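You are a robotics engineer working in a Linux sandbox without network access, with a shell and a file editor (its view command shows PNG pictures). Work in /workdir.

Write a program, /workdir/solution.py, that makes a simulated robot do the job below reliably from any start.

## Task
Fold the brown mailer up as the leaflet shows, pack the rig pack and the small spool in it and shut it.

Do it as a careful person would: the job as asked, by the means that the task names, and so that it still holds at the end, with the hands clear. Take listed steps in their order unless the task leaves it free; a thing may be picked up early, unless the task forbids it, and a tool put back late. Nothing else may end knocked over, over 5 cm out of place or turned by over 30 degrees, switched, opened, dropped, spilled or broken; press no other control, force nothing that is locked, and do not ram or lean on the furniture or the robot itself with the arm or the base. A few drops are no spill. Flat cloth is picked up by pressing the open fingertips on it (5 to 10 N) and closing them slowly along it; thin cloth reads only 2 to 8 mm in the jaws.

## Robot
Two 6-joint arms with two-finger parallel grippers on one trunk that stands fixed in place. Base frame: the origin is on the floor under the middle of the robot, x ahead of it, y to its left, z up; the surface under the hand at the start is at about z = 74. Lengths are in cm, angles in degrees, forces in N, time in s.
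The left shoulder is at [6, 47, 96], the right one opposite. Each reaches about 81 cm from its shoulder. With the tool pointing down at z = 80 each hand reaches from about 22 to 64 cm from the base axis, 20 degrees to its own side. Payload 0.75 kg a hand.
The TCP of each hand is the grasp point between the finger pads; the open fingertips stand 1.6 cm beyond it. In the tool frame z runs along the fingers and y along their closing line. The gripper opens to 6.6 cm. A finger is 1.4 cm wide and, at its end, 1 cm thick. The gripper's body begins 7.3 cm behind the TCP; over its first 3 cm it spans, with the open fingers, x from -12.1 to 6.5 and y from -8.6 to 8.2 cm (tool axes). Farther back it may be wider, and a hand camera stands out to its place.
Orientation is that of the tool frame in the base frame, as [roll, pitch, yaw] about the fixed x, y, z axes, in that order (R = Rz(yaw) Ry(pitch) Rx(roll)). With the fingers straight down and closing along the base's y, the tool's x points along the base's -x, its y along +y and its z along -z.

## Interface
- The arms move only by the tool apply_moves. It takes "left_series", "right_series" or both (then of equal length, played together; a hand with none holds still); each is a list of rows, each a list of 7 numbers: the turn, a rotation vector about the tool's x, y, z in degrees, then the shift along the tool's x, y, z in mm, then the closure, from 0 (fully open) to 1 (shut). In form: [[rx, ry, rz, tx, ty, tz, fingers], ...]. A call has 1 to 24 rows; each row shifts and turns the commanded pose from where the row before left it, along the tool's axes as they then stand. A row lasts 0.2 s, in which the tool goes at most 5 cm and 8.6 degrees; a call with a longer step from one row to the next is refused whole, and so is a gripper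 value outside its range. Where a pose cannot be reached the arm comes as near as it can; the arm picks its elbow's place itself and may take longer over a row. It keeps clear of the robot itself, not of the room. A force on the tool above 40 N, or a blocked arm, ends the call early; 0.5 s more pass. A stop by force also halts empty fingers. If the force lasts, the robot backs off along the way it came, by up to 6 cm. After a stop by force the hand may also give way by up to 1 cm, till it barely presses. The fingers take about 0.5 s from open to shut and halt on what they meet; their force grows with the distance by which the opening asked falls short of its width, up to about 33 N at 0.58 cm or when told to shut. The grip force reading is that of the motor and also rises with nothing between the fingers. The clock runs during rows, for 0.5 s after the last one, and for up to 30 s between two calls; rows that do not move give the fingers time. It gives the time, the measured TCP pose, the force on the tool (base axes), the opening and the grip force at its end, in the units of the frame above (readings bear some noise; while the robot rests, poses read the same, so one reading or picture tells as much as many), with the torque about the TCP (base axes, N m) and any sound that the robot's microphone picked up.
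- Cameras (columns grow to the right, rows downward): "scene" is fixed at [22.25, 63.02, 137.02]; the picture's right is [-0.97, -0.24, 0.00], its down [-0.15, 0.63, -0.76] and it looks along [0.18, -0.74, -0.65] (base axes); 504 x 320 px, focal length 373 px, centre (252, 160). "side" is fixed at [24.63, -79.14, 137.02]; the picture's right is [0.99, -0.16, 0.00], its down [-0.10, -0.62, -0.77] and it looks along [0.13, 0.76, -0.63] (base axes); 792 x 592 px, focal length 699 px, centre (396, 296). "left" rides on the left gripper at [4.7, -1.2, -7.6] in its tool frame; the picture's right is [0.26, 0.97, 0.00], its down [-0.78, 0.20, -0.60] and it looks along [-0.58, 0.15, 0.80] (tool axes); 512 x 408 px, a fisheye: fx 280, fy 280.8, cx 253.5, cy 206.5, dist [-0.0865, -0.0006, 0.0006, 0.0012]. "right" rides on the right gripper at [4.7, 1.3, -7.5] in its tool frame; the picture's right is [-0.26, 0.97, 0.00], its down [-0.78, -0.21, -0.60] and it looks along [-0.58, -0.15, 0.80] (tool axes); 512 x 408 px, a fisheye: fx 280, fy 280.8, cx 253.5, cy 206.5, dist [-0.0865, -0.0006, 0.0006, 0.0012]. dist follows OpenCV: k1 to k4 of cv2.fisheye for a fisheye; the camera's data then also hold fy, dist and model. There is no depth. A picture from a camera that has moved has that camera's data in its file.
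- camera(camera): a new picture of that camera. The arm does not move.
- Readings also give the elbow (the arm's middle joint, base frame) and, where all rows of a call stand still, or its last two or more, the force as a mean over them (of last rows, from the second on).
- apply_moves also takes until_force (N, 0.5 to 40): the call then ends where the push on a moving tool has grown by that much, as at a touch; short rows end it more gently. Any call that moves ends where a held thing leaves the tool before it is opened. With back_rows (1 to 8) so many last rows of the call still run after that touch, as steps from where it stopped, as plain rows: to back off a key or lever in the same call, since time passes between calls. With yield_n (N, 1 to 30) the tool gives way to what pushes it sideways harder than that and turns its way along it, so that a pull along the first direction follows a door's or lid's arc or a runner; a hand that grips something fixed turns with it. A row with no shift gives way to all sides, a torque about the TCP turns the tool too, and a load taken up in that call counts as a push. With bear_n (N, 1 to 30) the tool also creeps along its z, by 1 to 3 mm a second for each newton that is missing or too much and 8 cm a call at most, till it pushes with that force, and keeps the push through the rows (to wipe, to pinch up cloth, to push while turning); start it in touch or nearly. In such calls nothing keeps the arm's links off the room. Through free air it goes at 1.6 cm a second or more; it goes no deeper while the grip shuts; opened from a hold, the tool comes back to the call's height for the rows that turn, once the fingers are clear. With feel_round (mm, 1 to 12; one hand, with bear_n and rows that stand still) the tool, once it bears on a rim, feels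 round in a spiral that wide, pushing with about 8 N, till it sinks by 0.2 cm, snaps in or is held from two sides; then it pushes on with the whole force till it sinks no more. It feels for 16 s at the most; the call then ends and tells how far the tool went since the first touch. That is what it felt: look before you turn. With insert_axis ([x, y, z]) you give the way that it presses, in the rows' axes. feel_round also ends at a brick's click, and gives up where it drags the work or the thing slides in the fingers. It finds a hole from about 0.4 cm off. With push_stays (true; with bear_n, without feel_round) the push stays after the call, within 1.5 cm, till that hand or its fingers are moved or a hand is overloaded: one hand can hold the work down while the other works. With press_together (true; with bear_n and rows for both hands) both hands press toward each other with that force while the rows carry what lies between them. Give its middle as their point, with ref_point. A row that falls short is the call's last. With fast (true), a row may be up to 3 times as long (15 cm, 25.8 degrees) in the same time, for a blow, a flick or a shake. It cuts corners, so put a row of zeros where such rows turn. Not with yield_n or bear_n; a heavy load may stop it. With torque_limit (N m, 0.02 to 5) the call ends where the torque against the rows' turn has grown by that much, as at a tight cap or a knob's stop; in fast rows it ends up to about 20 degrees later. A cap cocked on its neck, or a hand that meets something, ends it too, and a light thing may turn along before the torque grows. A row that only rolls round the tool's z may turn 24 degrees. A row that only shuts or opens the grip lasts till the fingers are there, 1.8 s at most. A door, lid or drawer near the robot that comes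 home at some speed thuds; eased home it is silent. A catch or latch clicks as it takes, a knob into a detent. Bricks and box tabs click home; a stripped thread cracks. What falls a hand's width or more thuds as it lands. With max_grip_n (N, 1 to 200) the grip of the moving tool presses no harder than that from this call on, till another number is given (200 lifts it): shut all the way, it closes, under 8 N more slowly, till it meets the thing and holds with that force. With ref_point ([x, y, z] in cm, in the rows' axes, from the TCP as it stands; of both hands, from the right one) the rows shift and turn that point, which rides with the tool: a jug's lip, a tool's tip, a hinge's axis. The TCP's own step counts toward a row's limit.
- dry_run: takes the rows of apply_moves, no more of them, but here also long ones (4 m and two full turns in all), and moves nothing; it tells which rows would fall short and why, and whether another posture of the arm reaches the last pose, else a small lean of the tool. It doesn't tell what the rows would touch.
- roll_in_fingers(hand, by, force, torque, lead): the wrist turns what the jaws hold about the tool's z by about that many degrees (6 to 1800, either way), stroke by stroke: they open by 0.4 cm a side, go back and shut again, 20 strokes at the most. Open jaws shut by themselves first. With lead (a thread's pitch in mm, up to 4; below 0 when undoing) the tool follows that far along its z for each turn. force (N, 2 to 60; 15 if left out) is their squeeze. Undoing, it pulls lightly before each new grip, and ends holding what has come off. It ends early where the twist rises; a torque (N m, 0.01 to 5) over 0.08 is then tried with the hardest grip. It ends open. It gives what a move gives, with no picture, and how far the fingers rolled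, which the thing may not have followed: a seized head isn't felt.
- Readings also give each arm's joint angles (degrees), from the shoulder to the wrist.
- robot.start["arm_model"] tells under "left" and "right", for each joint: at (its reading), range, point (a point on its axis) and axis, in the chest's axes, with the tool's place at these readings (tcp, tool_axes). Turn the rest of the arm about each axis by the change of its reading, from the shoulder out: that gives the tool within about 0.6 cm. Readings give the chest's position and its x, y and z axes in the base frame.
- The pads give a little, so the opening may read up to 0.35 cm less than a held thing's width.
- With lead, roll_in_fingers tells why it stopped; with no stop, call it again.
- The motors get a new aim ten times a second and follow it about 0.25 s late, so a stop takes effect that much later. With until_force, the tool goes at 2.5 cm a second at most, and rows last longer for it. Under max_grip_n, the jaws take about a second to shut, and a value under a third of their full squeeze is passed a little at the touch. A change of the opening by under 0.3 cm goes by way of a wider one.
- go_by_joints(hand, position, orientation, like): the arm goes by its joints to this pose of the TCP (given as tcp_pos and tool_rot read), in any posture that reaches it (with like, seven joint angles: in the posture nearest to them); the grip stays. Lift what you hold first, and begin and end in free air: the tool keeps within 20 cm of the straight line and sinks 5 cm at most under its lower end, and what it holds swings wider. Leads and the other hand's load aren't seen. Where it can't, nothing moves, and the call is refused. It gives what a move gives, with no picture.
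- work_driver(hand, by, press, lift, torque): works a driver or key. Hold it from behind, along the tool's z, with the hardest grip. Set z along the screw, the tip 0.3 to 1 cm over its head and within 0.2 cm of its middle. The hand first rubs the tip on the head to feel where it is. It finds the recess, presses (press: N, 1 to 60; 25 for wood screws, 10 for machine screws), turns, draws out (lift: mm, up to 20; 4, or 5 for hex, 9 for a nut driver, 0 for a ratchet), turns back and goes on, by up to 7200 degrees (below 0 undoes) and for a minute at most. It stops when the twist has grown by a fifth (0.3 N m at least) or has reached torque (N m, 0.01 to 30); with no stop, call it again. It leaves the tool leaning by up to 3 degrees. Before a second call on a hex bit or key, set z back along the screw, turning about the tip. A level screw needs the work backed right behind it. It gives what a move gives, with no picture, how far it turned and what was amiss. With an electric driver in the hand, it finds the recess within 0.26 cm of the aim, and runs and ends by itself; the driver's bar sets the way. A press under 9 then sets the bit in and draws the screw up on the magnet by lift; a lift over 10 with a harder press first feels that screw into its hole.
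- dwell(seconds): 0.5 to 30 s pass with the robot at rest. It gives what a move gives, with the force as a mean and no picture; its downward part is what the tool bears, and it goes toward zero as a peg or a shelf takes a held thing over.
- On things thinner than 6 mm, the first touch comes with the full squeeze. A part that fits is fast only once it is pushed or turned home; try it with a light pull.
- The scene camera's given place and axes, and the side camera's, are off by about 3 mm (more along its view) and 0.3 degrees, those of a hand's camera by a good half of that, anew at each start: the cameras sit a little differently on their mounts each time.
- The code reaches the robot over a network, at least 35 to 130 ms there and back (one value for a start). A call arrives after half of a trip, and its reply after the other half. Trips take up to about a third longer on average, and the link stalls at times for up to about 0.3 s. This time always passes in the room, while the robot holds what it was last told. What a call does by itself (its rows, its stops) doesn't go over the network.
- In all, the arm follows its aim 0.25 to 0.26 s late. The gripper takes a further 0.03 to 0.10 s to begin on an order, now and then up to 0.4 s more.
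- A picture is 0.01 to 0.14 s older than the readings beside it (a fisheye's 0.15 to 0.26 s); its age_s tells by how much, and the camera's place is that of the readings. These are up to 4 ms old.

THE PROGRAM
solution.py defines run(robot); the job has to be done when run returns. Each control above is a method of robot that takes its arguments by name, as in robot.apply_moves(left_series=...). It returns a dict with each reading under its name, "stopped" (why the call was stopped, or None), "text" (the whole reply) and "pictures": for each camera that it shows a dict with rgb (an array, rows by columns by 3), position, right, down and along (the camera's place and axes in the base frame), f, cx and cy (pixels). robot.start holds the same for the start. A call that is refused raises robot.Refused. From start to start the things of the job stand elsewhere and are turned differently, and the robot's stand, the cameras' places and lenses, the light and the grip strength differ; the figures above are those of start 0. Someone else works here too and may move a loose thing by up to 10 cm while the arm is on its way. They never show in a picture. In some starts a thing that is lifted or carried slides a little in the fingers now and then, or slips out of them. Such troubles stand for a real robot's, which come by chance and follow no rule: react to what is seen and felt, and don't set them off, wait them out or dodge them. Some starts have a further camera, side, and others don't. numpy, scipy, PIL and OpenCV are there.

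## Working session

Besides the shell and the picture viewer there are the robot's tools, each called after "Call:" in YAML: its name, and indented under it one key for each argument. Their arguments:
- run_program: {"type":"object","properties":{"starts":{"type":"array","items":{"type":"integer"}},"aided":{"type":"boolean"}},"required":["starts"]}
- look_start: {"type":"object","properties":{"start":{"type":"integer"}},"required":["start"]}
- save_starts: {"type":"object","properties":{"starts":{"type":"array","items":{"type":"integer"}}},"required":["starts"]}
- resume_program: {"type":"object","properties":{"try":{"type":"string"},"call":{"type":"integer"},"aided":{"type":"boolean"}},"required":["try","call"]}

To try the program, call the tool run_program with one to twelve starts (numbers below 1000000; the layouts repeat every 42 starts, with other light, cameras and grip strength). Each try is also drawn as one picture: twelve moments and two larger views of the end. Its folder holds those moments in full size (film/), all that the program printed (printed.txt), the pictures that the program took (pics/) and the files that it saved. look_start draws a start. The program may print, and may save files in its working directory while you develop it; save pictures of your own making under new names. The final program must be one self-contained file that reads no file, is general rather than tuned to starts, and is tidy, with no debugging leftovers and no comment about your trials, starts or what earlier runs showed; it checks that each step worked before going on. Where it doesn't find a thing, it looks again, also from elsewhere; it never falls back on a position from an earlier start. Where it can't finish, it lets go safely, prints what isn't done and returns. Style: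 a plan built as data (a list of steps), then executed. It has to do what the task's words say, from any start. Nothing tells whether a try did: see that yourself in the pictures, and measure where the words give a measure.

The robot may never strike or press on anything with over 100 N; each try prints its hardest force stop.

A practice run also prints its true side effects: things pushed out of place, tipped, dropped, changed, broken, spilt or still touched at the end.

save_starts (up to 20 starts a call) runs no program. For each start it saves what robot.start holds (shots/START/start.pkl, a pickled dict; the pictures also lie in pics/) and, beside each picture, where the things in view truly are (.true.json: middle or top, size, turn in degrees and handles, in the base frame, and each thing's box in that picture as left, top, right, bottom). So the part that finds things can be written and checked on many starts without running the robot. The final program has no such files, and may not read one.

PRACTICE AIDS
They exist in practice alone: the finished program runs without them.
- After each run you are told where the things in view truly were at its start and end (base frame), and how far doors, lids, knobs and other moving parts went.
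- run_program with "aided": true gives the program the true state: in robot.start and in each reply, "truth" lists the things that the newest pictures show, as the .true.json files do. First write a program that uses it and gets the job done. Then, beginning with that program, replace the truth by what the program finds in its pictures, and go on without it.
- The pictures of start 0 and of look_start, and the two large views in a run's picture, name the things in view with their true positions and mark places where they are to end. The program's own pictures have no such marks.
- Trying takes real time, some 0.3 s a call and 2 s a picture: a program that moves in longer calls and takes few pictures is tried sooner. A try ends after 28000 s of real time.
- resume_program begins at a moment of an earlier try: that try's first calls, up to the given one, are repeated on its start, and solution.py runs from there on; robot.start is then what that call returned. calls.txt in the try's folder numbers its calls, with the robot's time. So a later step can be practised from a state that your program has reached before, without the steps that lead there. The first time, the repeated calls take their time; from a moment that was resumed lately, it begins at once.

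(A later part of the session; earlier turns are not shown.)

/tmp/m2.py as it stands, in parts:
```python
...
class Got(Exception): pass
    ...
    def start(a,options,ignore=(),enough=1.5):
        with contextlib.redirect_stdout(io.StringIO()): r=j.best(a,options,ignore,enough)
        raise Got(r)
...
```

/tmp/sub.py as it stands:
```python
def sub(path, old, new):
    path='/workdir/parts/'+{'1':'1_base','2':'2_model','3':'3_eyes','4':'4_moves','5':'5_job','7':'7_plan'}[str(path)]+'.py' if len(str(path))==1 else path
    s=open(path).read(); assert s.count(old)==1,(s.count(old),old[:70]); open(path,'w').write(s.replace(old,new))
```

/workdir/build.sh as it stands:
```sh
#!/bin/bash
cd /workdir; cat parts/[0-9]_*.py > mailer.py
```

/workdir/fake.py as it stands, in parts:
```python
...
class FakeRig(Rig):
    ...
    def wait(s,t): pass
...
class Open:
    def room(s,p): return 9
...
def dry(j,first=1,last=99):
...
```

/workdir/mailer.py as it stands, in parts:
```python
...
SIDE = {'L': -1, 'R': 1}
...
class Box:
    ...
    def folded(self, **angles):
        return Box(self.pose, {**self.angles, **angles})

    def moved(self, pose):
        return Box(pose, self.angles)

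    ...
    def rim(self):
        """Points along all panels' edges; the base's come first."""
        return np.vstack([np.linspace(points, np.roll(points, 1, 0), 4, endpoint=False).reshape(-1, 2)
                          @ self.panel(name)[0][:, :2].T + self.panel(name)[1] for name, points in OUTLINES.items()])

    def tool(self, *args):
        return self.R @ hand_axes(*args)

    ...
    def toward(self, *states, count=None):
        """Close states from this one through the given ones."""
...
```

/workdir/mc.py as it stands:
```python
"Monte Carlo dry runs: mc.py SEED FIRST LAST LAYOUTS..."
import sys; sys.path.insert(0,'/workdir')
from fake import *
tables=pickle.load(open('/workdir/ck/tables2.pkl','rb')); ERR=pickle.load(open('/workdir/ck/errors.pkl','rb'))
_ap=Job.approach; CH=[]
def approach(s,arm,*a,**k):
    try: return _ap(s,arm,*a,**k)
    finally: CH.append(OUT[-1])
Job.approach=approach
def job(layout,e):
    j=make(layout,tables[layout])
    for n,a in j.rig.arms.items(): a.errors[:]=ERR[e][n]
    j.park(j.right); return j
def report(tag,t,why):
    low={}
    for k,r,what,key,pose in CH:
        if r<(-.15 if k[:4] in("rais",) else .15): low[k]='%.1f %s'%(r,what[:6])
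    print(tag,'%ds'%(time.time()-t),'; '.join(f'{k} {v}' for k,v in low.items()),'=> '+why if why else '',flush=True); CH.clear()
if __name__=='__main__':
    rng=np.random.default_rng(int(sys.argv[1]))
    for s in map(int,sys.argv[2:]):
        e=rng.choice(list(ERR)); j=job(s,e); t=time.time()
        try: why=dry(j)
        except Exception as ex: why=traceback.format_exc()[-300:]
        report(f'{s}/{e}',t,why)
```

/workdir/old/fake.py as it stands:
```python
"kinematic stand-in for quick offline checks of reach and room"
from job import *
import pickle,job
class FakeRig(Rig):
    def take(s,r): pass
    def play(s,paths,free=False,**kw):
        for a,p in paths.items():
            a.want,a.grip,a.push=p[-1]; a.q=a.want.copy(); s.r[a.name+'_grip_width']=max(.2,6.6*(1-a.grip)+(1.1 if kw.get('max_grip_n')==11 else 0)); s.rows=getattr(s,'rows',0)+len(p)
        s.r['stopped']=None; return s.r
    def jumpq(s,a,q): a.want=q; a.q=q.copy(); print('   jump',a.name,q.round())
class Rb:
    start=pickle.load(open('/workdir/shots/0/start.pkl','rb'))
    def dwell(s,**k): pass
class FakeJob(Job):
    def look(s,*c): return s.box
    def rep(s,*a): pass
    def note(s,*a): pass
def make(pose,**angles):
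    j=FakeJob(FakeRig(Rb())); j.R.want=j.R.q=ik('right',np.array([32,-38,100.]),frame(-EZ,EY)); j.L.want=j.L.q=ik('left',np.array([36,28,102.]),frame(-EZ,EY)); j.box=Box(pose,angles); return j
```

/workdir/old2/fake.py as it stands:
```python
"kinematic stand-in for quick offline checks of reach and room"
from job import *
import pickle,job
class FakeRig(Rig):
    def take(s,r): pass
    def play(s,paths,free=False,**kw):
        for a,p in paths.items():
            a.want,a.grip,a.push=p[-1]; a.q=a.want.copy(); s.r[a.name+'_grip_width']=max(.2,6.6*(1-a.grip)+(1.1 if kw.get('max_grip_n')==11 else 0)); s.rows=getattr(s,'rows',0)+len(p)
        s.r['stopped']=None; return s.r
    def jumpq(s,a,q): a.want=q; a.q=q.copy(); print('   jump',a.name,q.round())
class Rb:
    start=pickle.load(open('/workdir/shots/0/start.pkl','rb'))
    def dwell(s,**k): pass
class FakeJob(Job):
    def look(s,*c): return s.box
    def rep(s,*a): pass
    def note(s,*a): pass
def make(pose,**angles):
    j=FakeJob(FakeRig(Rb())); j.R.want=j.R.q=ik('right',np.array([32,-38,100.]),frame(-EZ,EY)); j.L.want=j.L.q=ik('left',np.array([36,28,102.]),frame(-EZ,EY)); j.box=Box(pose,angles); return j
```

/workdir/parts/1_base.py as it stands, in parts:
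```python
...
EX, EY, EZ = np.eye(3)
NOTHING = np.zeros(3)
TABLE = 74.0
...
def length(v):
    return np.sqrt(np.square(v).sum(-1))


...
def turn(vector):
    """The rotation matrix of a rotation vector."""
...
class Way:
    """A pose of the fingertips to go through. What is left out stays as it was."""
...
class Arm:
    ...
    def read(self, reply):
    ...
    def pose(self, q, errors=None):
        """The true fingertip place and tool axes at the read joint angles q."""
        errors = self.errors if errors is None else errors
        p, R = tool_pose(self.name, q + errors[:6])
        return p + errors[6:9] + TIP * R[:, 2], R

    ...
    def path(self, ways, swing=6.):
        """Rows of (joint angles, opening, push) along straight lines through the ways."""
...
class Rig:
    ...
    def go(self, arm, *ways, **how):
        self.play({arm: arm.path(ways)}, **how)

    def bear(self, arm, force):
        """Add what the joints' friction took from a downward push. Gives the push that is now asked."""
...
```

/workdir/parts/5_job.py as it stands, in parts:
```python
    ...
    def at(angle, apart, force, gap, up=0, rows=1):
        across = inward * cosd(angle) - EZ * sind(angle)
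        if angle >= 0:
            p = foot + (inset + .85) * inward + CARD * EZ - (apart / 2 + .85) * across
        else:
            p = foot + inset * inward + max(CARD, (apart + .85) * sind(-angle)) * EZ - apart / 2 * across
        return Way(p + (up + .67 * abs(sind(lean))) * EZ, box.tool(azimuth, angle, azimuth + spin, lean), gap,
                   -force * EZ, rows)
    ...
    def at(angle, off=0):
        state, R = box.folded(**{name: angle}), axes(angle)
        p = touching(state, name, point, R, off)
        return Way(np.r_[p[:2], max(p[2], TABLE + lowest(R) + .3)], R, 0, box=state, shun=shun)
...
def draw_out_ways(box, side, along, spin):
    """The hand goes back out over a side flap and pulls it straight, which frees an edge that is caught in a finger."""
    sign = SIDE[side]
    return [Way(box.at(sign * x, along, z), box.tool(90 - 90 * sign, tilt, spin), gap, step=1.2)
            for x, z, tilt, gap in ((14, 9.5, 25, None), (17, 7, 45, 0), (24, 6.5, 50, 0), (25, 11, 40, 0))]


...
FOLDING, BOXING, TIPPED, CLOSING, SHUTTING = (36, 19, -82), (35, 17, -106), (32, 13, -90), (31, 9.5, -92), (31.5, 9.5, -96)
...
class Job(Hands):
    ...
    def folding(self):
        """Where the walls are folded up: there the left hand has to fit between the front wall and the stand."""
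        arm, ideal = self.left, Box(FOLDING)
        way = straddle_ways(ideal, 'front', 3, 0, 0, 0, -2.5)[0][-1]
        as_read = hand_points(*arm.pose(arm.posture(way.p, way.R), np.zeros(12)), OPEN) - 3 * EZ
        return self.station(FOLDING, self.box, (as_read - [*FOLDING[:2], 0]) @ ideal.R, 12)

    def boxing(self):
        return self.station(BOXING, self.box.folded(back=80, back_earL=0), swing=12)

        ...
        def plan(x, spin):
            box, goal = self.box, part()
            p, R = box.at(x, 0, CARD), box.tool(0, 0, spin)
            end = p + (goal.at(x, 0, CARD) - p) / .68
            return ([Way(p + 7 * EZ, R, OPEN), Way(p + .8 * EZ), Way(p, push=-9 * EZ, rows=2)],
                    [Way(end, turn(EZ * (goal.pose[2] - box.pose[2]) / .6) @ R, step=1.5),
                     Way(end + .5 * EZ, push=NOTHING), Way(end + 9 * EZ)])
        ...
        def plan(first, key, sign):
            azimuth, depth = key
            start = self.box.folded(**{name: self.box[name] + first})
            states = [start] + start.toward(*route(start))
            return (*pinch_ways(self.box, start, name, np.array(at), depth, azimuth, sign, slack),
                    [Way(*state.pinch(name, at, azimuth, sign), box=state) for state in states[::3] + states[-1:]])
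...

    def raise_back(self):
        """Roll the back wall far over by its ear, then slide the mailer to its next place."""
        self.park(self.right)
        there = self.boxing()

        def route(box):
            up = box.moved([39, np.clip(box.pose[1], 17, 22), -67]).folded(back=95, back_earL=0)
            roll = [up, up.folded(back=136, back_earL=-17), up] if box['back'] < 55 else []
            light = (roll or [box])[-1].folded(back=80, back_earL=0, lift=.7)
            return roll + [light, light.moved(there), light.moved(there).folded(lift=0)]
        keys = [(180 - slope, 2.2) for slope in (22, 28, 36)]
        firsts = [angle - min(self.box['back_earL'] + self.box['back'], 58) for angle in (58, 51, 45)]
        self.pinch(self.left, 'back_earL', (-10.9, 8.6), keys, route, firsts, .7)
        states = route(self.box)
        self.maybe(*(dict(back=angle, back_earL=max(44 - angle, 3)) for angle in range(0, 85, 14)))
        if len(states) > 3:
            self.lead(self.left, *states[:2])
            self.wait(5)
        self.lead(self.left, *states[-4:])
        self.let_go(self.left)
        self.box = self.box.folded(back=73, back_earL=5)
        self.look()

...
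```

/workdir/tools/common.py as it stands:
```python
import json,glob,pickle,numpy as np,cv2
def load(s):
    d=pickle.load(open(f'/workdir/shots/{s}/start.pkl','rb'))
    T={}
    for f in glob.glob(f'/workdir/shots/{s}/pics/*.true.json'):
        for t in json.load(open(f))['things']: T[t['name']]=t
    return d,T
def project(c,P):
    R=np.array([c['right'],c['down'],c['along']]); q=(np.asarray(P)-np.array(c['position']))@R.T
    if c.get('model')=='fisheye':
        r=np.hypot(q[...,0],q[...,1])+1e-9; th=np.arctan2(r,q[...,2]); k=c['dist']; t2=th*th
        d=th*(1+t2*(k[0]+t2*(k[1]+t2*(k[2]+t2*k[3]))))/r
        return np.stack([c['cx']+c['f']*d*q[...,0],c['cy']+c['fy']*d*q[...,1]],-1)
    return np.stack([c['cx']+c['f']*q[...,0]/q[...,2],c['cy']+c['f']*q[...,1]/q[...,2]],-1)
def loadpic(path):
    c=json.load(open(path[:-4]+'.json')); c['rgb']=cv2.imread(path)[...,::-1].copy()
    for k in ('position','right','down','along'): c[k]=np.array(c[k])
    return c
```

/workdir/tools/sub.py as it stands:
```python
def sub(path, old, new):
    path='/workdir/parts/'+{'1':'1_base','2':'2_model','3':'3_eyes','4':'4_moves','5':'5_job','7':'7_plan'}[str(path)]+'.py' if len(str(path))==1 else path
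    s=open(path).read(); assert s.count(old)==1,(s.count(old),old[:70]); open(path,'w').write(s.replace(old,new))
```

```bash
cd /workdir && cat > /tmp/e.py <<'EOF'
from sub import sub
sub(5, "[at(tilt, tight, press - 17, tight, rows=2), at(tilt, tight, press - 17, tight, rows=2), at(tilt, tight, press, tight, rows=3)],",
       "[at(tilt, tight, force, tight, rows=2) for force in (press - 17, press - 17, press - 6)],")
sub(5, '''            self.go(arm, *squeeze, squeeze=force)
        before,''', '''            press = self.rig.bear(arm, 18)
            self.go(arm, *plan(*key, press)[1], squeeze=force)
        before,''')
sub(5, "        self.latched, self.seated, self.fetched, self.packed = set(), set(), set(), set()", "        self.stubborn, self.latched, self.seated, self.fetched, self.packed = (set() for _ in range(5))")
EOF
PYTHONPATH=tools:$PYTHONPATH python /tmp/e.py; ./build.sh; cat > /tmp/t.py <<'EOF'
import sys; sys.path.insert(0,'/workdir')
from mc import *
def gap(j,a,*b):
    out=[]
    for s in a.toward(*b):
        r=s.rim(); r=r[r[:,2]<TABLE+2.5]; out.append(j.table.at(j.table.to_board,r).min())
    return min(out)
for s in range(42):
    j=job(s,list(ERR)[0]); b0=j.box; F=j.box.moved(j.folding()); j.box=F=F.folded(front=88,back_earL=46,front_earL=-14,front_earR=-14)
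    B=j.boxing(); U=F.moved([39,np.clip(F.pose[1],17,22),-67]).folded(back=95,back_earL=0); B=U.moved(B)
    g=gap(j,b0,b0.moved(F.pose)),gap(j,F,U),gap(j,U,B)
    T=j.box.moved(TIPPED).folded(tip=10,back=88,lid=-40); g+=(gap(j,B.folded(lid=-40),T),)
    print(s,b0.pose,'F',F.pose,'B',B.pose,'%.1f %.1f %.1f %.1f'%g,'<<<' if min(g[1:])<1.5 else '')
EOF
OMP_NUM_THREADS=1 python /tmp/t.py
```

```text
0 [ 35.6   3.3 -72. ] F [ 36.  19. -82.] B [  35.   17. -106.] 10.5 24.5 22.5 21.0 
1 [  32.1   15.  -107. ] F [ 36.  19. -82.] B [  35.   17. -106.] 9.6 9.6 9.1 10.7 
2 [ 32.1   1.8 -85. ] F [ 36.  19. -82.] B [  35.   17. -106.] 3.2 9.3 8.9 11.2 
3 [ 42.2   9.3 -62. ] F [ 36.  19. -82.] B [  35.   17. -106.] 8.9 17.7 17.2 16.9 
4 [ 30.9   6.6 -57. ] F [ 36.  19. -82.] B [  35.   17. -106.] 11.9 20.3 19.8 19.0 
5 [ 36.6  16.7 -69. ] F [ 36.  19. -82.] B [  35.   18. -106.] 2.5 3.0 2.0 0.0 <<<
6 [ 34.1  13.1 -96. ] F [ 36.  19. -82.] B [  35.   17. -106.] 3.2 7.4 5.1 4.0 
7 [ 33.1  13.1 -73. ] F [ 36.  19. -82.] B [  35.   17. -106.] 8.9 13.3 11.1 9.5 
8 [ 37.9   9.3 -60. ] F [ 36.  19. -82.] B [  35.   17. -106.] 11.1 17.5 15.5 14.0 
9 [ 41.8  16.6 -67. ] F [ 36.  19. -82.] B [  35.   17. -106.] 5.5 7.0 6.5 7.1 
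10 [  36.9   19.1 -121. ] F [ 36.  19. -82.] B [  35.   17. -106.] 11.0 11.0 9.3 7.6 
11 [ 40.9  15.8 -96. ] F [ 36.  19. -82.] B [  35.   17. -106.] 5.5 7.5 6.3 4.5 
12 [  33.2   19.7 -101. ] F [ 36.  19. -82.] B [  35.   17. -106.] 5.6 4.7 4.3 3.2 
13 [ 37.4  14.4 -76. ] F [ 36.  19. -82.] B [  35.   17. -106.] 4.5 7.8 5.5 4.5 
14 [ 32.6  14.  -66. ] F [ 35.  19. -82.] B [  35.   17. -106.] 2.0 5.0 3.6 3.2 
15 [ 39.6  14.5 -63. ] F [ 36.  19. -82.] B [ 37.  17. -98.] 2.5 5.9 4.6 4.5 
16 [ 36.7  28.5 -79. ] F [ 35.  20. -78.] B [  35.   17. -106.] 2.0 0.0 0.0 11.0 <<<
17 [ 29.7  13.1 -91. ] F [ 36.  19. -82.] B [  35.   17. -106.] 10.0 11.0 9.8 11.1 
18 [ 34.1  11.4 -73. ] F [ 36.  19. -82.] B [  36.   17. -102.] 2.1 8.9 2.0 1.5 
19 [  36.2    7.5 -125. ] F [ 36.  19. -82.] B [  35.   17. -106.] 4.5 4.3 4.5 6.2 
20 [ 34.5   9.6 -86. ] F [ 36.  19. -82.] B [  35.   17. -106.] 8.5 8.0 9.2 9.9 
21 [ 33.6  16.2 -98. ] F [ 36.  19. -82.] B [  35.   17. -106.] 6.3 5.4 5.1 8.2 
22 [  30.6    6.5 -117. ] F [ 36.  19. -82.] B [  35.   17. -106.] 6.3 15.0 13.6 12.3 
23 [ 31.3  25.6 -81. ] F [ 36.  19. -82.] B [  35.   17. -106.] 3.8 3.0 2.5 3.6 
24 [ 36.4  11.4 -68. ] F [ 36.  19. -82.] B [  35.   17. -106.] 7.9 12.7 12.3 15.6 
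25 [ 36.8  12.2 -85. ] F [ 36.  19. -82.] B [  35.   17. -106.] 2.0 7.0 5.0 3.5 
26 [  33.    14.7 -103. ] F [ 36.  19. -82.] B [  35.   17. -106.] 4.9 6.0 5.4 5.7 
27 [ 29.3  11.7 -13. ] F [ 36.  19. -82.] B [  35.   17. -106.] 0.5 0.0 0.5 7.5 <<<
28 [ 32.5   8.2 -98. ] F [ 36.  19. -82.] B [  35.   17. -106.] 4.9 4.9 5.2 7.6 
29 [  34.9   15.  -102. ] F [ 36.  19. -82.] B [  35.   17. -106.] 2.8 3.2 2.7 6.0 
30 [ 39.6  15.3 -85. ] F [ 36.  19. -82.] B [  35.   17. -106.] 2.5 4.9 4.5 7.4 
31 [ 35.8  12.1 -82. ] F [ 36.  19. -82.] B [  35.   17. -106.] 12.0 17.5 15.5 14.0 
32 [ 37.3  13.2 -60. ] F [ 36.  19. -78.] B [  35.   17. -106.] 13.5 17.5 16.0 14.2 
33 [  34.1   24.6 -123. ] F [ 35.  25. -82.] B [  34.   21. -118.] 1.5 0.0 0.0 0.0 <<<
34 [ 37.5  17.8 -81. ] F [ 36.  19. -82.] B [  35.   17. -106.] 11.3 11.1 10.2 8.9 
35 [  34.1   15.1 -101. ] F [ 36.  19. -82.] B [  35.   17. -106.] 10.5 12.5 11.8 10.3 
36 [ 30.9  27.7 -85. ] F [ 35.  23. -82.] B [  35.   17. -106.] 2.5 0.5 0.0 2.1 <<<
37 [ 40.8  21.3 -84. ] F [ 36.  19. -82.] B [  35.   17. -106.] 9.6 6.8 7.1 15.4 
38 [ 38.    9.5 -84. ] F [ 36.  19. -82.] B [  35.   17. -106.] 8.8 14.3 13.9 18.0 
39 [ 33.2  20.9 -61. ] F [ 35.  19. -82.] B [  35.   17. -106.] 7.3 6.5 5.0 3.9 
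40 [ 34.9  20.3 -65. ] F [ 36.  19. -78.] B [  35.   18. -114.] 2.0 2.0 1.0 0.0 <<<
41 [ 39.7  26.3 -67. ] F [ 36.  24. -78.] B [  35.   17. -110.] 2.1 0.0 0.0 0.5 <<<
```

```bash
cd /workdir && cat > /tmp/e.py <<'EOF'
from sub import sub
sub(4, '''    def station(self, ideal, state,''', '''    def crowding(self, state, *poses):
        """How much too near the boards the mailer comes, in this state, as it slides through the poses."""
        rim, table = state.moved(NOTHING).rim(), self.table
        low = rim[rim[:, 2] < TABLE + 2.7]
        rooms = [table.at(table.to_board, low @ turn(EZ * pose[2]).T + [*pose[:2], 0]).min()
                 for a, b in zip(poses, poses[1:]) for pose in np.linspace(a, b, 9)[1:]]
        return np.mean(np.maximum(3 - np.array(rooms), 0)**2)

    def halfway(self, state, goal):
        """The pose by way of which the mailer slides to a goal, round the boards."""
        middle, swing = (state.pose + goal) / 2, (goal - state.pose)[2] / 2
        detours = np.array(list(product((0, -2), range(0, 9, 2), (0, swing / 2, swing))))
        return middle + min(detours, key=lambda by: self.crowding(state, state.pose, middle + by, goal) + length(by * [.1, .1, .01]))

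    def station(self, ideal, state,''')
sub(5, '''        there = self.boxing()

        def route(box):
            up = box.moved([39, np.clip(box.pose[1], 17, 22), -67]).folded(back=95, back_earL=0)
            roll = [up, up.folded(back=136, back_earL=-17), up] if box['back'] < 55 else []
            light = (roll or [box])[-1].folded(back=80, back_earL=0, lift=.7)
            return roll + [light, light.moved(there), light.moved(there).folded(lift=0)]
''', '''        there, start, rolls = self.boxing(), self.box.pose, self.box['back'] < 55
        light = self.box.folded(back=80, back_earL=0, lift=.7)
        places = [np.array([39, np.clip(start[1], 17, 22) + by, -67]) for by in range(7)]
        place = min(places, key=lambda pose: self.crowding(light, start, pose) + .15 * pose[1])
        via = self.halfway(light.moved(place if rolls else start), there)

        def route(box):
            up = box.moved(place).folded(back=95, back_earL=0)
            roll = [up, up.folded(back=136, back_earL=-17), up] if box['back'] < 55 else []
            light = (roll or [box])[-1].folded(back=80, back_earL=0, lift=.7)
            return roll + [light, light.moved(via), light.moved(there), light.moved(there).folded(lift=0)]
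''')
sub(5, '''        if len(states) > 3:
            self.lead(self.left, *states[:2])
            self.wait(5)
        self.lead(self.left, *states[-4:])''', '''        if len(states) > 4:
            self.lead(self.left, *states[:2])
            self.wait(5)
        self.lead(self.left, *states[-5:])''')
sub(5, '''def draw_out_ways(box, side, along, spin):
    """The hand goes back out over a side flap and pulls it straight, which frees an edge that is caught in a finger."""
    sign = SIDE[side]
    return [Way(box.at(sign * x, along, z), box.tool(90 - 90 * sign, tilt, spin), gap, step=1.2)
            for x, z, tilt, gap in ((14, 9.5, 25, None), (17, 7, 45, 0), (24, 6.5, 50, 0), (25, 11, 40, 0))]
''', '''def draw_out_ways(box, side, along, spin, twist):
    """The hand goes back out over a side flap and pulls it straight, which frees an edge that is caught in a finger.
    The jaws shut on the way and end open."""
    sign = SIDE[side]
    return [Way(box.at(sign * x, along, z), box.tool(90 - 90 * sign, tilt, spin, lean), gap, step=1, rows=4)
            for x, z, tilt, lean, gap in ((14, 9, 25, 0, None), (16, 7, 45, 0, 0), (16.5, 7, 45, 0, 3), (18.5, 7.5, 45, twist, 3),
                                          (19.5, 7.5, 48, -twist / 2, 3), (24, 8, 50, 0, 3), (25, 12, 40, 0, 3))]
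''')
sub(5, '''            self.go(right, *draw_out_ways(self.box, 'R', *key[:2]))
            raise
''', '''            for twist in (0, 14, 20):
                with suppress(Stuck):
                    self.go(right, *draw_out_ways(self.box, 'R', *key[:2], twist), sliding=True)
                    break
            raise
''')
sub(1, "from dataclasses import", "from contextlib import suppress\nfrom dataclasses import")
EOF
PYTHONPATH=tools:$PYTHONPATH python /tmp/e.py; ./build.sh; cat > /tmp/t.py <<'EOF'
import sys; sys.path.insert(0,'/workdir')
from mc import *
def gap(j,a,*b):
    out=[]
    for s in a.toward(*b):
        r=s.rim(); r=r[r[:,2]<TABLE+2.5]; out.append(j.table.at(j.table.to_board,r).min())
    return min(out)
_lead=Job.lead; G=[]
def lead(s,arm,*st,**k):
    G.append((s.key,gap(s,s.box,*st),[x.pose.round().tolist() for x in st])); _lead(s,arm,*st,**k)
Job.lead=lead
rng=np.random.default_rng(int(sys.argv[1]))
for s in map(int,sys.argv[2:]):
    e=rng.choice(list(ERR)); j=job(s,e); t=time.time(); G.clear(); why=dry(j,1,6)
    report(f'{s}/{e}',t,why)
    for k,g,p in G:
        if g<2 or k=='raise_back': print('    ',k,'%.1f'%g,p[0],p[-3] if len(p)>3 else '',p[-1])
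EOF
export OMP_NUM_THREADS=1; python /tmp/t.py 1 41 16 33 3 > /tmp/a.txt & python /tmp/t.py 2 36 40 5 23 >/tmp/b.txt; wait; cat /tmp/a.txt /tmp/b.txt
```

```text
41/68 18s  
     raise_back 2.1 [39.0, 27.0, -67.0]  [39.0, 27.0, -67.0]
     raise_back 2.5 [39.0, 27.0, -67.0] [37.0, 24.0, -110.0] [35.0, 17.0, -110.0]
16/72 16s  
     raise_back 0.5 [39.0, 26.0, -67.0]  [39.0, 26.0, -67.0]
     raise_back 1.4 [39.0, 26.0, -67.0] [35.0, 24.0, -96.0] [35.0, 17.0, -106.0]
36/85 18s  
     raise_back 2.5 [39.0, 25.0, -67.0]  [39.0, 25.0, -67.0]
     raise_back 2.7 [39.0, 25.0, -67.0] [35.0, 23.0, -106.0] [35.0, 17.0, -106.0]Traceback (most recent call last):
  File "/tmp/t.py", line 14, in <module>
    e=rng.choice(list(ERR)); j=job(s,e); t=time.time(); G.clear(); why=dry(j,1,6)
                                                                       ~~~^^^^^^^
  File "/workdir/fake.py", line 41, in dry
    try: step.act(j,*step.args)
         ~~~~~~~~^^^^^^^^^^^^^^
  File "/workdir/mailer.py", line 1856, in close_right
    self.present(right, plan, keys, side_angles('R'), self.tipped())
    ~~~~~~~~~~~~^^^^^^^^^^^^^^^^^^^^^^^^^^^^^^^^^^^^^^^^^^^^^^^^^^^^
  File "/workdir/mailer.py", line 1257, in present
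    self.lead(self.other(arm), box.folded(lift=max(state['lift'], box['lift'])), state)
    ~~~~~~~~~^^^^^^^^^^^^^^^^^^^^^^^^^^^^^^^^^^^^^^^^^^^^^^^^^^^^^^^^^^^^^^^^^^^^^^^^^^
  File "/tmp/t.py", line 10, in lead
    G.append((s.key,gap(s,s.box,*st),[x.pose.round().tolist() for x in st])); _lead(s,arm,*st,**k)
                    ~~~^^^^^^^^^^^^^
  File "/tmp/t.py", line 6, in gap
    r=s.rim(); r=r[r[:,2]<TABLE+2.5]; out.append(j.table.at(j.table.to_board,r).min())
                                                 ~~~~~~~~~~~~~~~~~~~~~~~~~~~~~~~~~~^^
    return umr_minimum(a, axis, None, out, keepdims, initial, where)
ValueError: zero-size array to reduction operation minimum which has no identity
Traceback (most recent call last):
  File "/tmp/t.py", line 14, in <module>
    e=rng.choice(list(ERR)); j=job(s,e); t=time.time(); G.clear(); why=dry(j,1,6)
                                                                       ~~~^^^^^^^
  File "/workdir/fake.py", line 41, in dry
    try: step.act(j,*step.args)
         ~~~~~~~~^^^^^^^^^^^^^^
  File "/workdir/mailer.py", line 1856, in close_right
    self.present(right, plan, keys, side_angles('R'), self.tipped())
    ~~~~~~~~~~~~^^^^^^^^^^^^^^^^^^^^^^^^^^^^^^^^^^^^^^^^^^^^^^^^^^^^
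  File "/workdir/mailer.py", line 1257, in present
    self.lead(self.other(arm), box.folded(lift=max(state['lift'], box['lift'])), state)
    ~~~~~~~~~^^^^^^^^^^^^^^^^^^^^^^^^^^^^^^^^^^^^^^^^^^^^^^^^^^^^^^^^^^^^^^^^^^^^^^^^^^
  File "/tmp/t.py", line 10, in lead
    G.append((s.key,gap(s,s.box,*st),[x.pose.round().tolist() for x in st])); _lead(s,arm,*st,**k)
                    ~~~^^^^^^^^^^^^^
  File "/tmp/t.py", line 6, in gap
    r=s.rim(); r=r[r[:,2]<TABLE+2.5]; out.append(j.table.at(j.table.to_board,r).min())
                                                 ~~~~~~~~~~~~~~~~~~~~~~~~~~~~~~~~~~^^
ValueError: zero-size array to reduction operation minimum which has no identity
```

```bash
cd /workdir && python - <<'EOF'
s=open('/tmp/t.py').read()
s=s.replace("r=s.rim(); r=r[r[:,2]<TABLE+2.5]; out.append(j.table.at(j.table.to_board,r).min())","r=s.rim(); lf=j.table.room(r,-99); r=r[r[:,2]<TABLE+2.5]; out.append((j.table.at(j.table.to_board,r).min() if len(r) else 9,lf))").replace("return min(out)","return np.min(out,0)").replace("if g<2 or k=='raise_back': print('    ',k,'%.1f'%g,","if min(g)<1.5 or k=='raise_back': print('    ',k,g,")
open('/tmp/t.py','w').write(s)
EOF
export OMP_NUM_THREADS=1; python /tmp/t.py 1 41 16 33 3 15 > /tmp/a.txt & python /tmp/t.py 2 36 40 5 23 32 >/tmp/b.txt; wait; cat /tmp/a.txt /tmp/b.txt
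```

```text
41/68 12s  
     raise_back [2.1 8.4] [39.0, 27.0, -67.0]  [39.0, 27.0, -67.0]
     raise_back [ 2.5 19.2] [39.0, 27.0, -67.0] [37.0, 24.0, -110.0] [35.0, 17.0, -110.0]
16/72 11s  
     raise_back [0.5 9.6] [39.0, 26.0, -67.0]  [39.0, 26.0, -67.0]
     raise_back [ 1.4 18.9] [39.0, 26.0, -67.0] [35.0, 24.0, -96.0] [35.0, 17.0, -106.0]
33/80 19s hold_back -0.2 things 
     raise_back [2.2 2.5] [39.0, 27.0, -67.0]  [39.0, 27.0, -67.0]
     raise_back [ 2.5 13.5] [39.0, 27.0, -67.0] [36.0, 26.0, -118.0] [34.0, 21.0, -118.0]
3/92 12s  
     raise_back [16.3 10.4] [39.0, 18.0, -67.0]  [39.0, 18.0, -67.0]
     raise_back [16.3 20.6] [39.0, 18.0, -67.0] [37.0, 17.0, -86.0] [35.0, 17.0, -106.0]
15/21 12s  
     raise_back [ 5.9 12.1] [39.0, 19.0, -67.0]  [39.0, 19.0, -67.0]
     raise_back [ 4.6 20.7] [39.0, 19.0, -67.0] [38.0, 18.0, -82.0] [37.0, 17.0, -98.0]
36/85 12s  
     raise_back [2.5 2. ] [39.0, 25.0, -67.0]  [39.0, 25.0, -67.0]
     raise_back [2.7 9.5] [39.0, 25.0, -67.0] [35.0, 23.0, -106.0] [35.0, 17.0, -106.0]
40/54 15s  
     raise_back [2.  1.5] [39.0, 19.0, -67.0]  [39.0, 19.0, -67.0]
     raise_back [ 2.1 12. ] [39.0, 19.0, -67.0] [35.0, 20.0, -114.0] [35.0, 18.0, -114.0]
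5/49 20s  
     raise_back [3.  4.5] [39.0, 19.0, -67.0]  [39.0, 19.0, -67.0]
     raise_back [ 2.  16.1] [39.0, 19.0, -67.0] [37.0, 18.0, -86.0] [35.0, 18.0, -106.0]
23/56 12s  
     raise_back [3. 2.] [39.0, 19.0, -67.0]  [39.0, 19.0, -67.0]
     raise_back [ 2.5 11. ] [39.0, 19.0, -67.0] [37.0, 18.0, -86.0] [35.0, 17.0, -106.0]
32/65 13s  
     raise_back [17.5  2.8] [39.0, 19.0, -67.0]  [39.0, 19.0, -67.0]
     raise_back [16. 12.] [39.0, 19.0, -67.0] [37.0, 18.0, -86.0] [35.0, 17.0, -106.0]
```

```bash
cd /workdir && ls shots/27/pics; cat runs/091_start69/log.txt | cut -c1-140 | head -60; python - <<'EOF'
import cv2,numpy as np,glob
ims=[cv2.imread(f) for f in sorted(glob.glob('/workdir/shots/27/pics/000_s*.png'))+['/workdir/shots/27/pics/000_left.png','/workdir/runs/091_start69/table.png']]
ims=[cv2.resize(i,(i.shape[1]*420//i.shape[0],420)) for i in ims if i is not None]
top=np.hstack(ims[:2]); bot=np.hstack(ims[2:]); w=max(top.shape[1],bot.shape[1])
cv2.imwrite('/workdir/view/s.png',np.vstack([np.pad(r,((0,0),(0,w-r.shape[1]),(0,0))) for r in(top,bot)]))
EOF
python -c "
import sys; sys.path[:0]=['/workdir/tools']
from common import load
d,T=load(27)
for k,t in T.items():
    if not k.startswith('brown mailer '): print(k,t.get('centre'),t.get('yaw'),t.get('size'))
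"
```

```text
000_left.json
000_left.png
000_left.true.json
000_right.json
000_right.png
000_right.true.json
000_scene.json
000_scene.png
000_scene.true.json
000_side.json
000_side.png
000_side.true.json
survey c0
    blank off [-0.4  0.2 -0. ]
    scene 1 [ 0.5  0.2  0.4  0.5 -0.  -0. ] rms [0.06, 0.03, 0.12, 0.13, 0.13, 0.07]
    right 7 [-0.2  0.  -0.2  0.6  1.2  0.6 -0.  -0.   0.   0.   0.2 -0. ] rms [0.12, 0.02, 0.11, 0.12, 0.27, 0.07]
    left 7 [ 0.5 -0.4  0.  -1.5 -0.1 -1.3 -0.4 -0.  -0.3 -0.1 -0.   0.1] rms [0.08, 0.05, 0.04, 0.07, 0.16, 0.08]
    side 1 [-0.3 -0.2  0.   0.   0.1 -0. ] rms [0.02, 0.09, 0.08, 0.04, 0.06, 0.08]
drag c30
    3,180 
    @32 28.9,11.9,-13   
drag c40
    3,180 
    @48 29.5,11.9,-15   
drag c50
    3,180 
drag c60
    3,180 
ratchet back_earL c70
    0,15 -2.2 stand
    STUCK the left arm has no room for the stand
ratchet back_earL c73
    0,15 -2.2 stand
    STUCK the left arm has no room for the stand
ratchet back_earL c76
    0,15 -2.2 stand
    STUCK the left arm has no room for the stand
ratchet back_earL c79
    0,15 -2.2 stand
    STUCK the left arm has no room for the stand
ratchet back_earL c82
    0,15 -2.2 stand
    STUCK the left arm has no room for the stand
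ratchet back_earL c85
    0,15 -2.2 stand
    STUCK the left arm has no room for the stand
drag c88
    3,180 
drag c98
    3,180 
    @106 30.2,12.0,-16   
drag c108
    3,180 
drag c118
    3,180 
ratchet back_earL c128
    0,15 -1.7 stand
    STUCK the left arm has no room for the stand
ratchet back_earL c131
    0,15 -1.7 stand
    STUCK the left arm has no room for the stand
ratchet back_earL c134
    0,15 -1.7 stand
    STUCK the left arm has no room for the stand
ratchet back_earL c137
    0,15 -1.7 stand
    STUCK the left arm has no room for the stand
ratchet back_earL c140
    0,15 -1.7 stand
    STUCK the left arm has no room for the stand
ratchet back_earL c143
    0,15 -1.7 stand
brown mailer [29.3, 11.7, 74.1] -13.0 [17.6, 10.3, 0.3]
rig pack [56.0, -13.4, 75.7] -137.0 [5.0, 6.5, 1.7]
small spool [49.6, -6.7, 75.7] -137.0 [5.4, 5.4, 1.7]
mailer leaflet [63.5, 27.5, 87.3] -65.0 [42.0, 19.3, 26.5]
```

View /workdir/view/s.png

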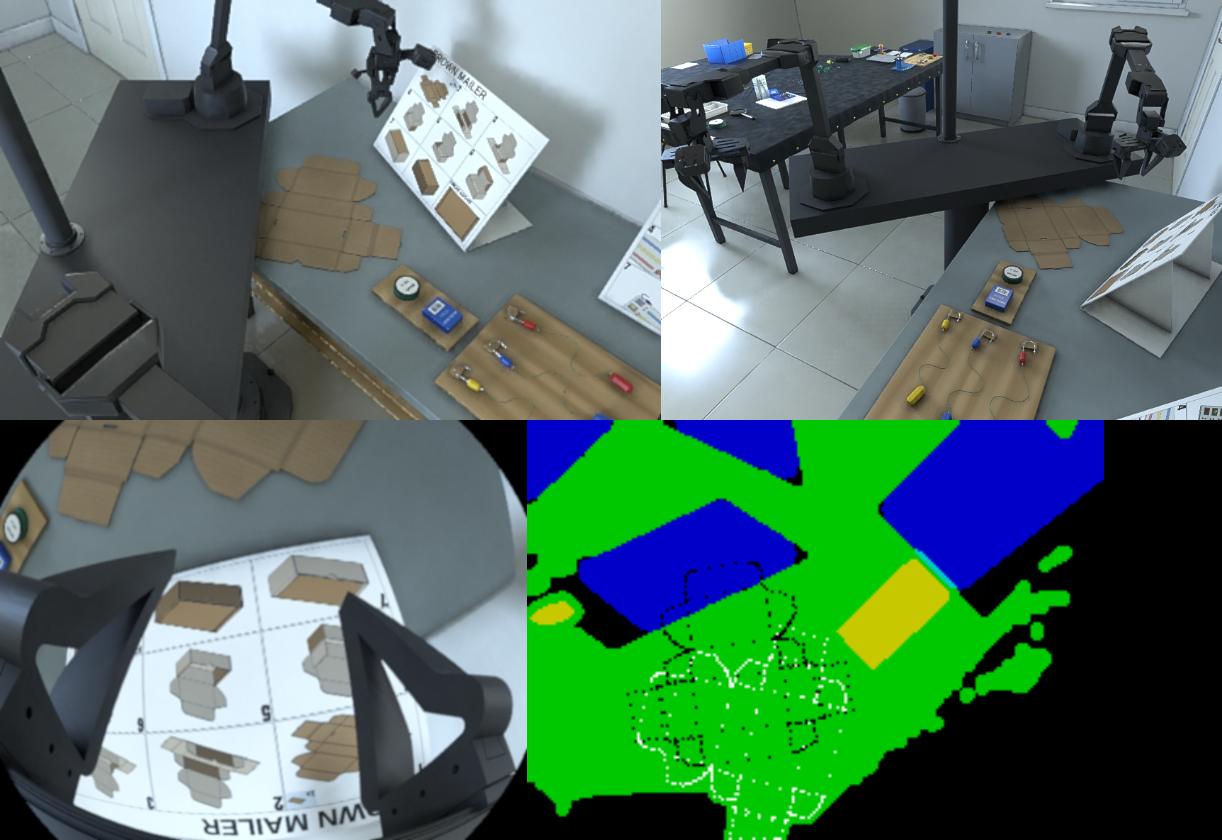

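```bash
cd /workdir; ls; wc -l mailer.py solution.py; diff <(cat mailer.py) solution.py | head -150
```

```text
__pycache__
build.sh
ck
fake.py
harness.py
last.sh
mailer.py
mc.py
mc5.py
old
old2
parts
pics
rec.py
runs
scan.py
shots
solution.py
start0
tools
view
  2293 mailer.py
  2253 solution.py
  4546 total
9d8
< from contextlib import suppress
281,283c280,281
<     def jump(self, arm, q, slips=0):
<         """Go by the joints; this also makes the commanded pose known again after a stop.
<         So many times card may slide between the fingers on the way."""
---
>     def jump(self, arm, q):
>         """Go by the joints; this also makes the commanded pose known again after a stop."""
289,291c287
<         if slips and 'left the tool' in (reply['stopped'] or ''):
<             self.jump(arm, q, slips - 1)
<         elif reply['stopped'] or abs(arm.q - q).max() > 12:
---
>         if reply['stopped'] or abs(arm.q - q).max() > 12:
316c312
<                     self.jump(arm, commands[arm][i][0], 3)
---
>                     self.jump(arm, commands[arm][i][0])
697,701d692
<     def no_card_at(self, points):
<         """The share of the points in view at which there is no card."""
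<         points = points[self.coarse_at(self.hidden.astype(np.float32), points, 1) < .3]
<         return (self.coarse_at(self.evidence, points) < .5).sum() / max(len(points), 5)
< 
1308,1321d1298
<     def crowding(self, state, *poses):
<         """How much too near the boards the mailer comes, in this state, as it slides through the poses."""
<         rim, table = state.moved(NOTHING).rim(), self.table
<         low = rim[rim[:, 2] < TABLE + 2.7]
<         rooms = [table.at(table.to_board, low @ turn(EZ * pose[2]).T + [*pose[:2], 0]).min()
<                  for a, b in zip(poses, poses[1:]) for pose in np.linspace(a, b, 9)[1:]]
<         return np.mean(np.maximum(3 - np.array(rooms), 0)**2)
< 
<     def halfway(self, state, goal):
<         """The pose by way of which the mailer slides to a goal, round the boards."""
<         middle, swing = (state.pose + goal) / 2, (goal - state.pose)[2] / 2
<         detours = np.array(list(product((0, -2), range(0, 9, 2), (0, swing / 2, swing))))
<         return middle + min(detours, key=lambda by: self.crowding(state, state.pose, middle + by, goal) + length(by * [.1, .1, .01]))
< 
1363c1340
<             [at(tilt, tight, force, tight, rows=2) for force in (press - 17, press - 17, press - 6)],
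---
>             [at(tilt, tight, press - 17, tight, rows=2), at(tilt, tight, press - 17, tight, rows=2), at(tilt, tight, press, tight, rows=3)],
1465,1467c1442,1443
< def draw_out_ways(box, side, along, spin, twist):
<     """The hand goes back out over a side flap and pulls it straight, which frees an edge that is caught in a finger.
<     The jaws shut on the way and end open."""
---
> def draw_out_ways(box, side, along, spin):
>     """The hand goes back out over a side flap and pulls it straight, which frees an edge that is caught in a finger."""
1469,1471c1445,1446
<     return [Way(box.at(sign * x, along, z), box.tool(90 - 90 * sign, tilt, spin, lean), gap, step=1, rows=4)
<             for x, z, tilt, lean, gap in ((14, 9, 25, 0, None), (16, 7, 45, 0, 0), (16.5, 7, 45, 0, 3), (18.5, 7.5, 45, twist, 3),
<                                           (19.5, 7.5, 48, -twist / 2, 3), (24, 8, 50, 0, 3), (25, 12, 40, 0, 3))]
---
>     return [Way(box.at(sign * x, along, z), box.tool(90 - 90 * sign, tilt, spin), gap, step=1.2)
>             for x, z, tilt, gap in ((14, 9.5, 25, None), (17, 7, 45, 0), (24, 6.5, 50, 0), (25, 11, 40, 0))]
1599c1574
<         self.stubborn, self.latched, self.seated, self.fetched, self.packed = (set() for _ in range(5))
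---
>         self.latched, self.seated, self.fetched, self.packed = set(), set(), set(), set()
1696c1671
<         if (self.box.on(name, *edge) - arm.pose(arm.q)[0]) @ inward - arm.width / 2 > .35 and name in self.stubborn:
---
>         if (self.box.on(name, *edge) - arm.pose(arm.q)[0]) @ inward - arm.width / 2 > .35 and angle < 12:
1698,1699c1673
<             press = self.rig.bear(arm, 18)
<             self.go(arm, *plan(*key, press)[1], squeeze=force)
---
>             self.go(arm, *squeeze, squeeze=force)
1706d1679
<         self.stubborn.discard(name)
1708d1680
<             self.stubborn.add(name)
1776,1780c1748
<         there, start, rolls = self.boxing(), self.box.pose, self.box['back'] < 55
<         light = self.box.folded(back=80, back_earL=0, lift=.7)
<         places = [np.array([39, np.clip(start[1], 17, 22) + by, -67]) for by in range(7)]
<         place = min(places, key=lambda pose: self.crowding(light, start, pose) + .15 * pose[1])
<         via = self.halfway(light.moved(place if rolls else start), there)
---
>         there = self.boxing()
1783c1751
<             up = box.moved(place).folded(back=95, back_earL=0)
---
>             up = box.moved([39, np.clip(box.pose[1], 17, 22), -67]).folded(back=95, back_earL=0)
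1786c1754
<             return roll + [light, light.moved(via), light.moved(there), light.moved(there).folded(lift=0)]
---
>             return roll + [light, light.moved(there), light.moved(there).folded(lift=0)]
1792c1760
<         if len(states) > 4:
---
>         if len(states) > 3:
1795c1763
<         self.lead(self.left, *states[-5:])
---
>         self.lead(self.left, *states[-4:])
1867,1870c1835
<             for twist in (0, 14, 20):
<                 with suppress(Stuck):
<                     self.go(right, *draw_out_ways(self.box, 'R', *key[:2], twist), sliding=True)
<                     break
---
>             self.go(right, *draw_out_ways(self.box, 'R', *key[:2]))
2101,2105d2065
<         if self.box['tuck'] < 72:       # its edge may be lost against the background, but its face would show
<             standing = self.box.folded(tuck=max(self.box['tuck'], 35))
<             face = np.array([standing.on('tuck', x, y) for x, y in product(np.arange(-6, 6.1, 1.5), range(23, 27))])
<             if self.eyes.view('left').no_card_at(face) > .3:
<                 self.box = self.box.folded(tuck=100)
```

```bash
cd /workdir; export OMP_NUM_THREADS=1; timeout 300 python mc.py 1 3 2>&1 | tail -50
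```

```text
3/68 16s  
```

```bash
cd /workdir; mkdir -p ck/v098; cp -r parts ck/v098/; cp solution.py ck/solution_097.py; cp mailer.py solution.py; python -c "import ast;ast.parse(open('solution.py').read())"
```

```text
(no output)
```

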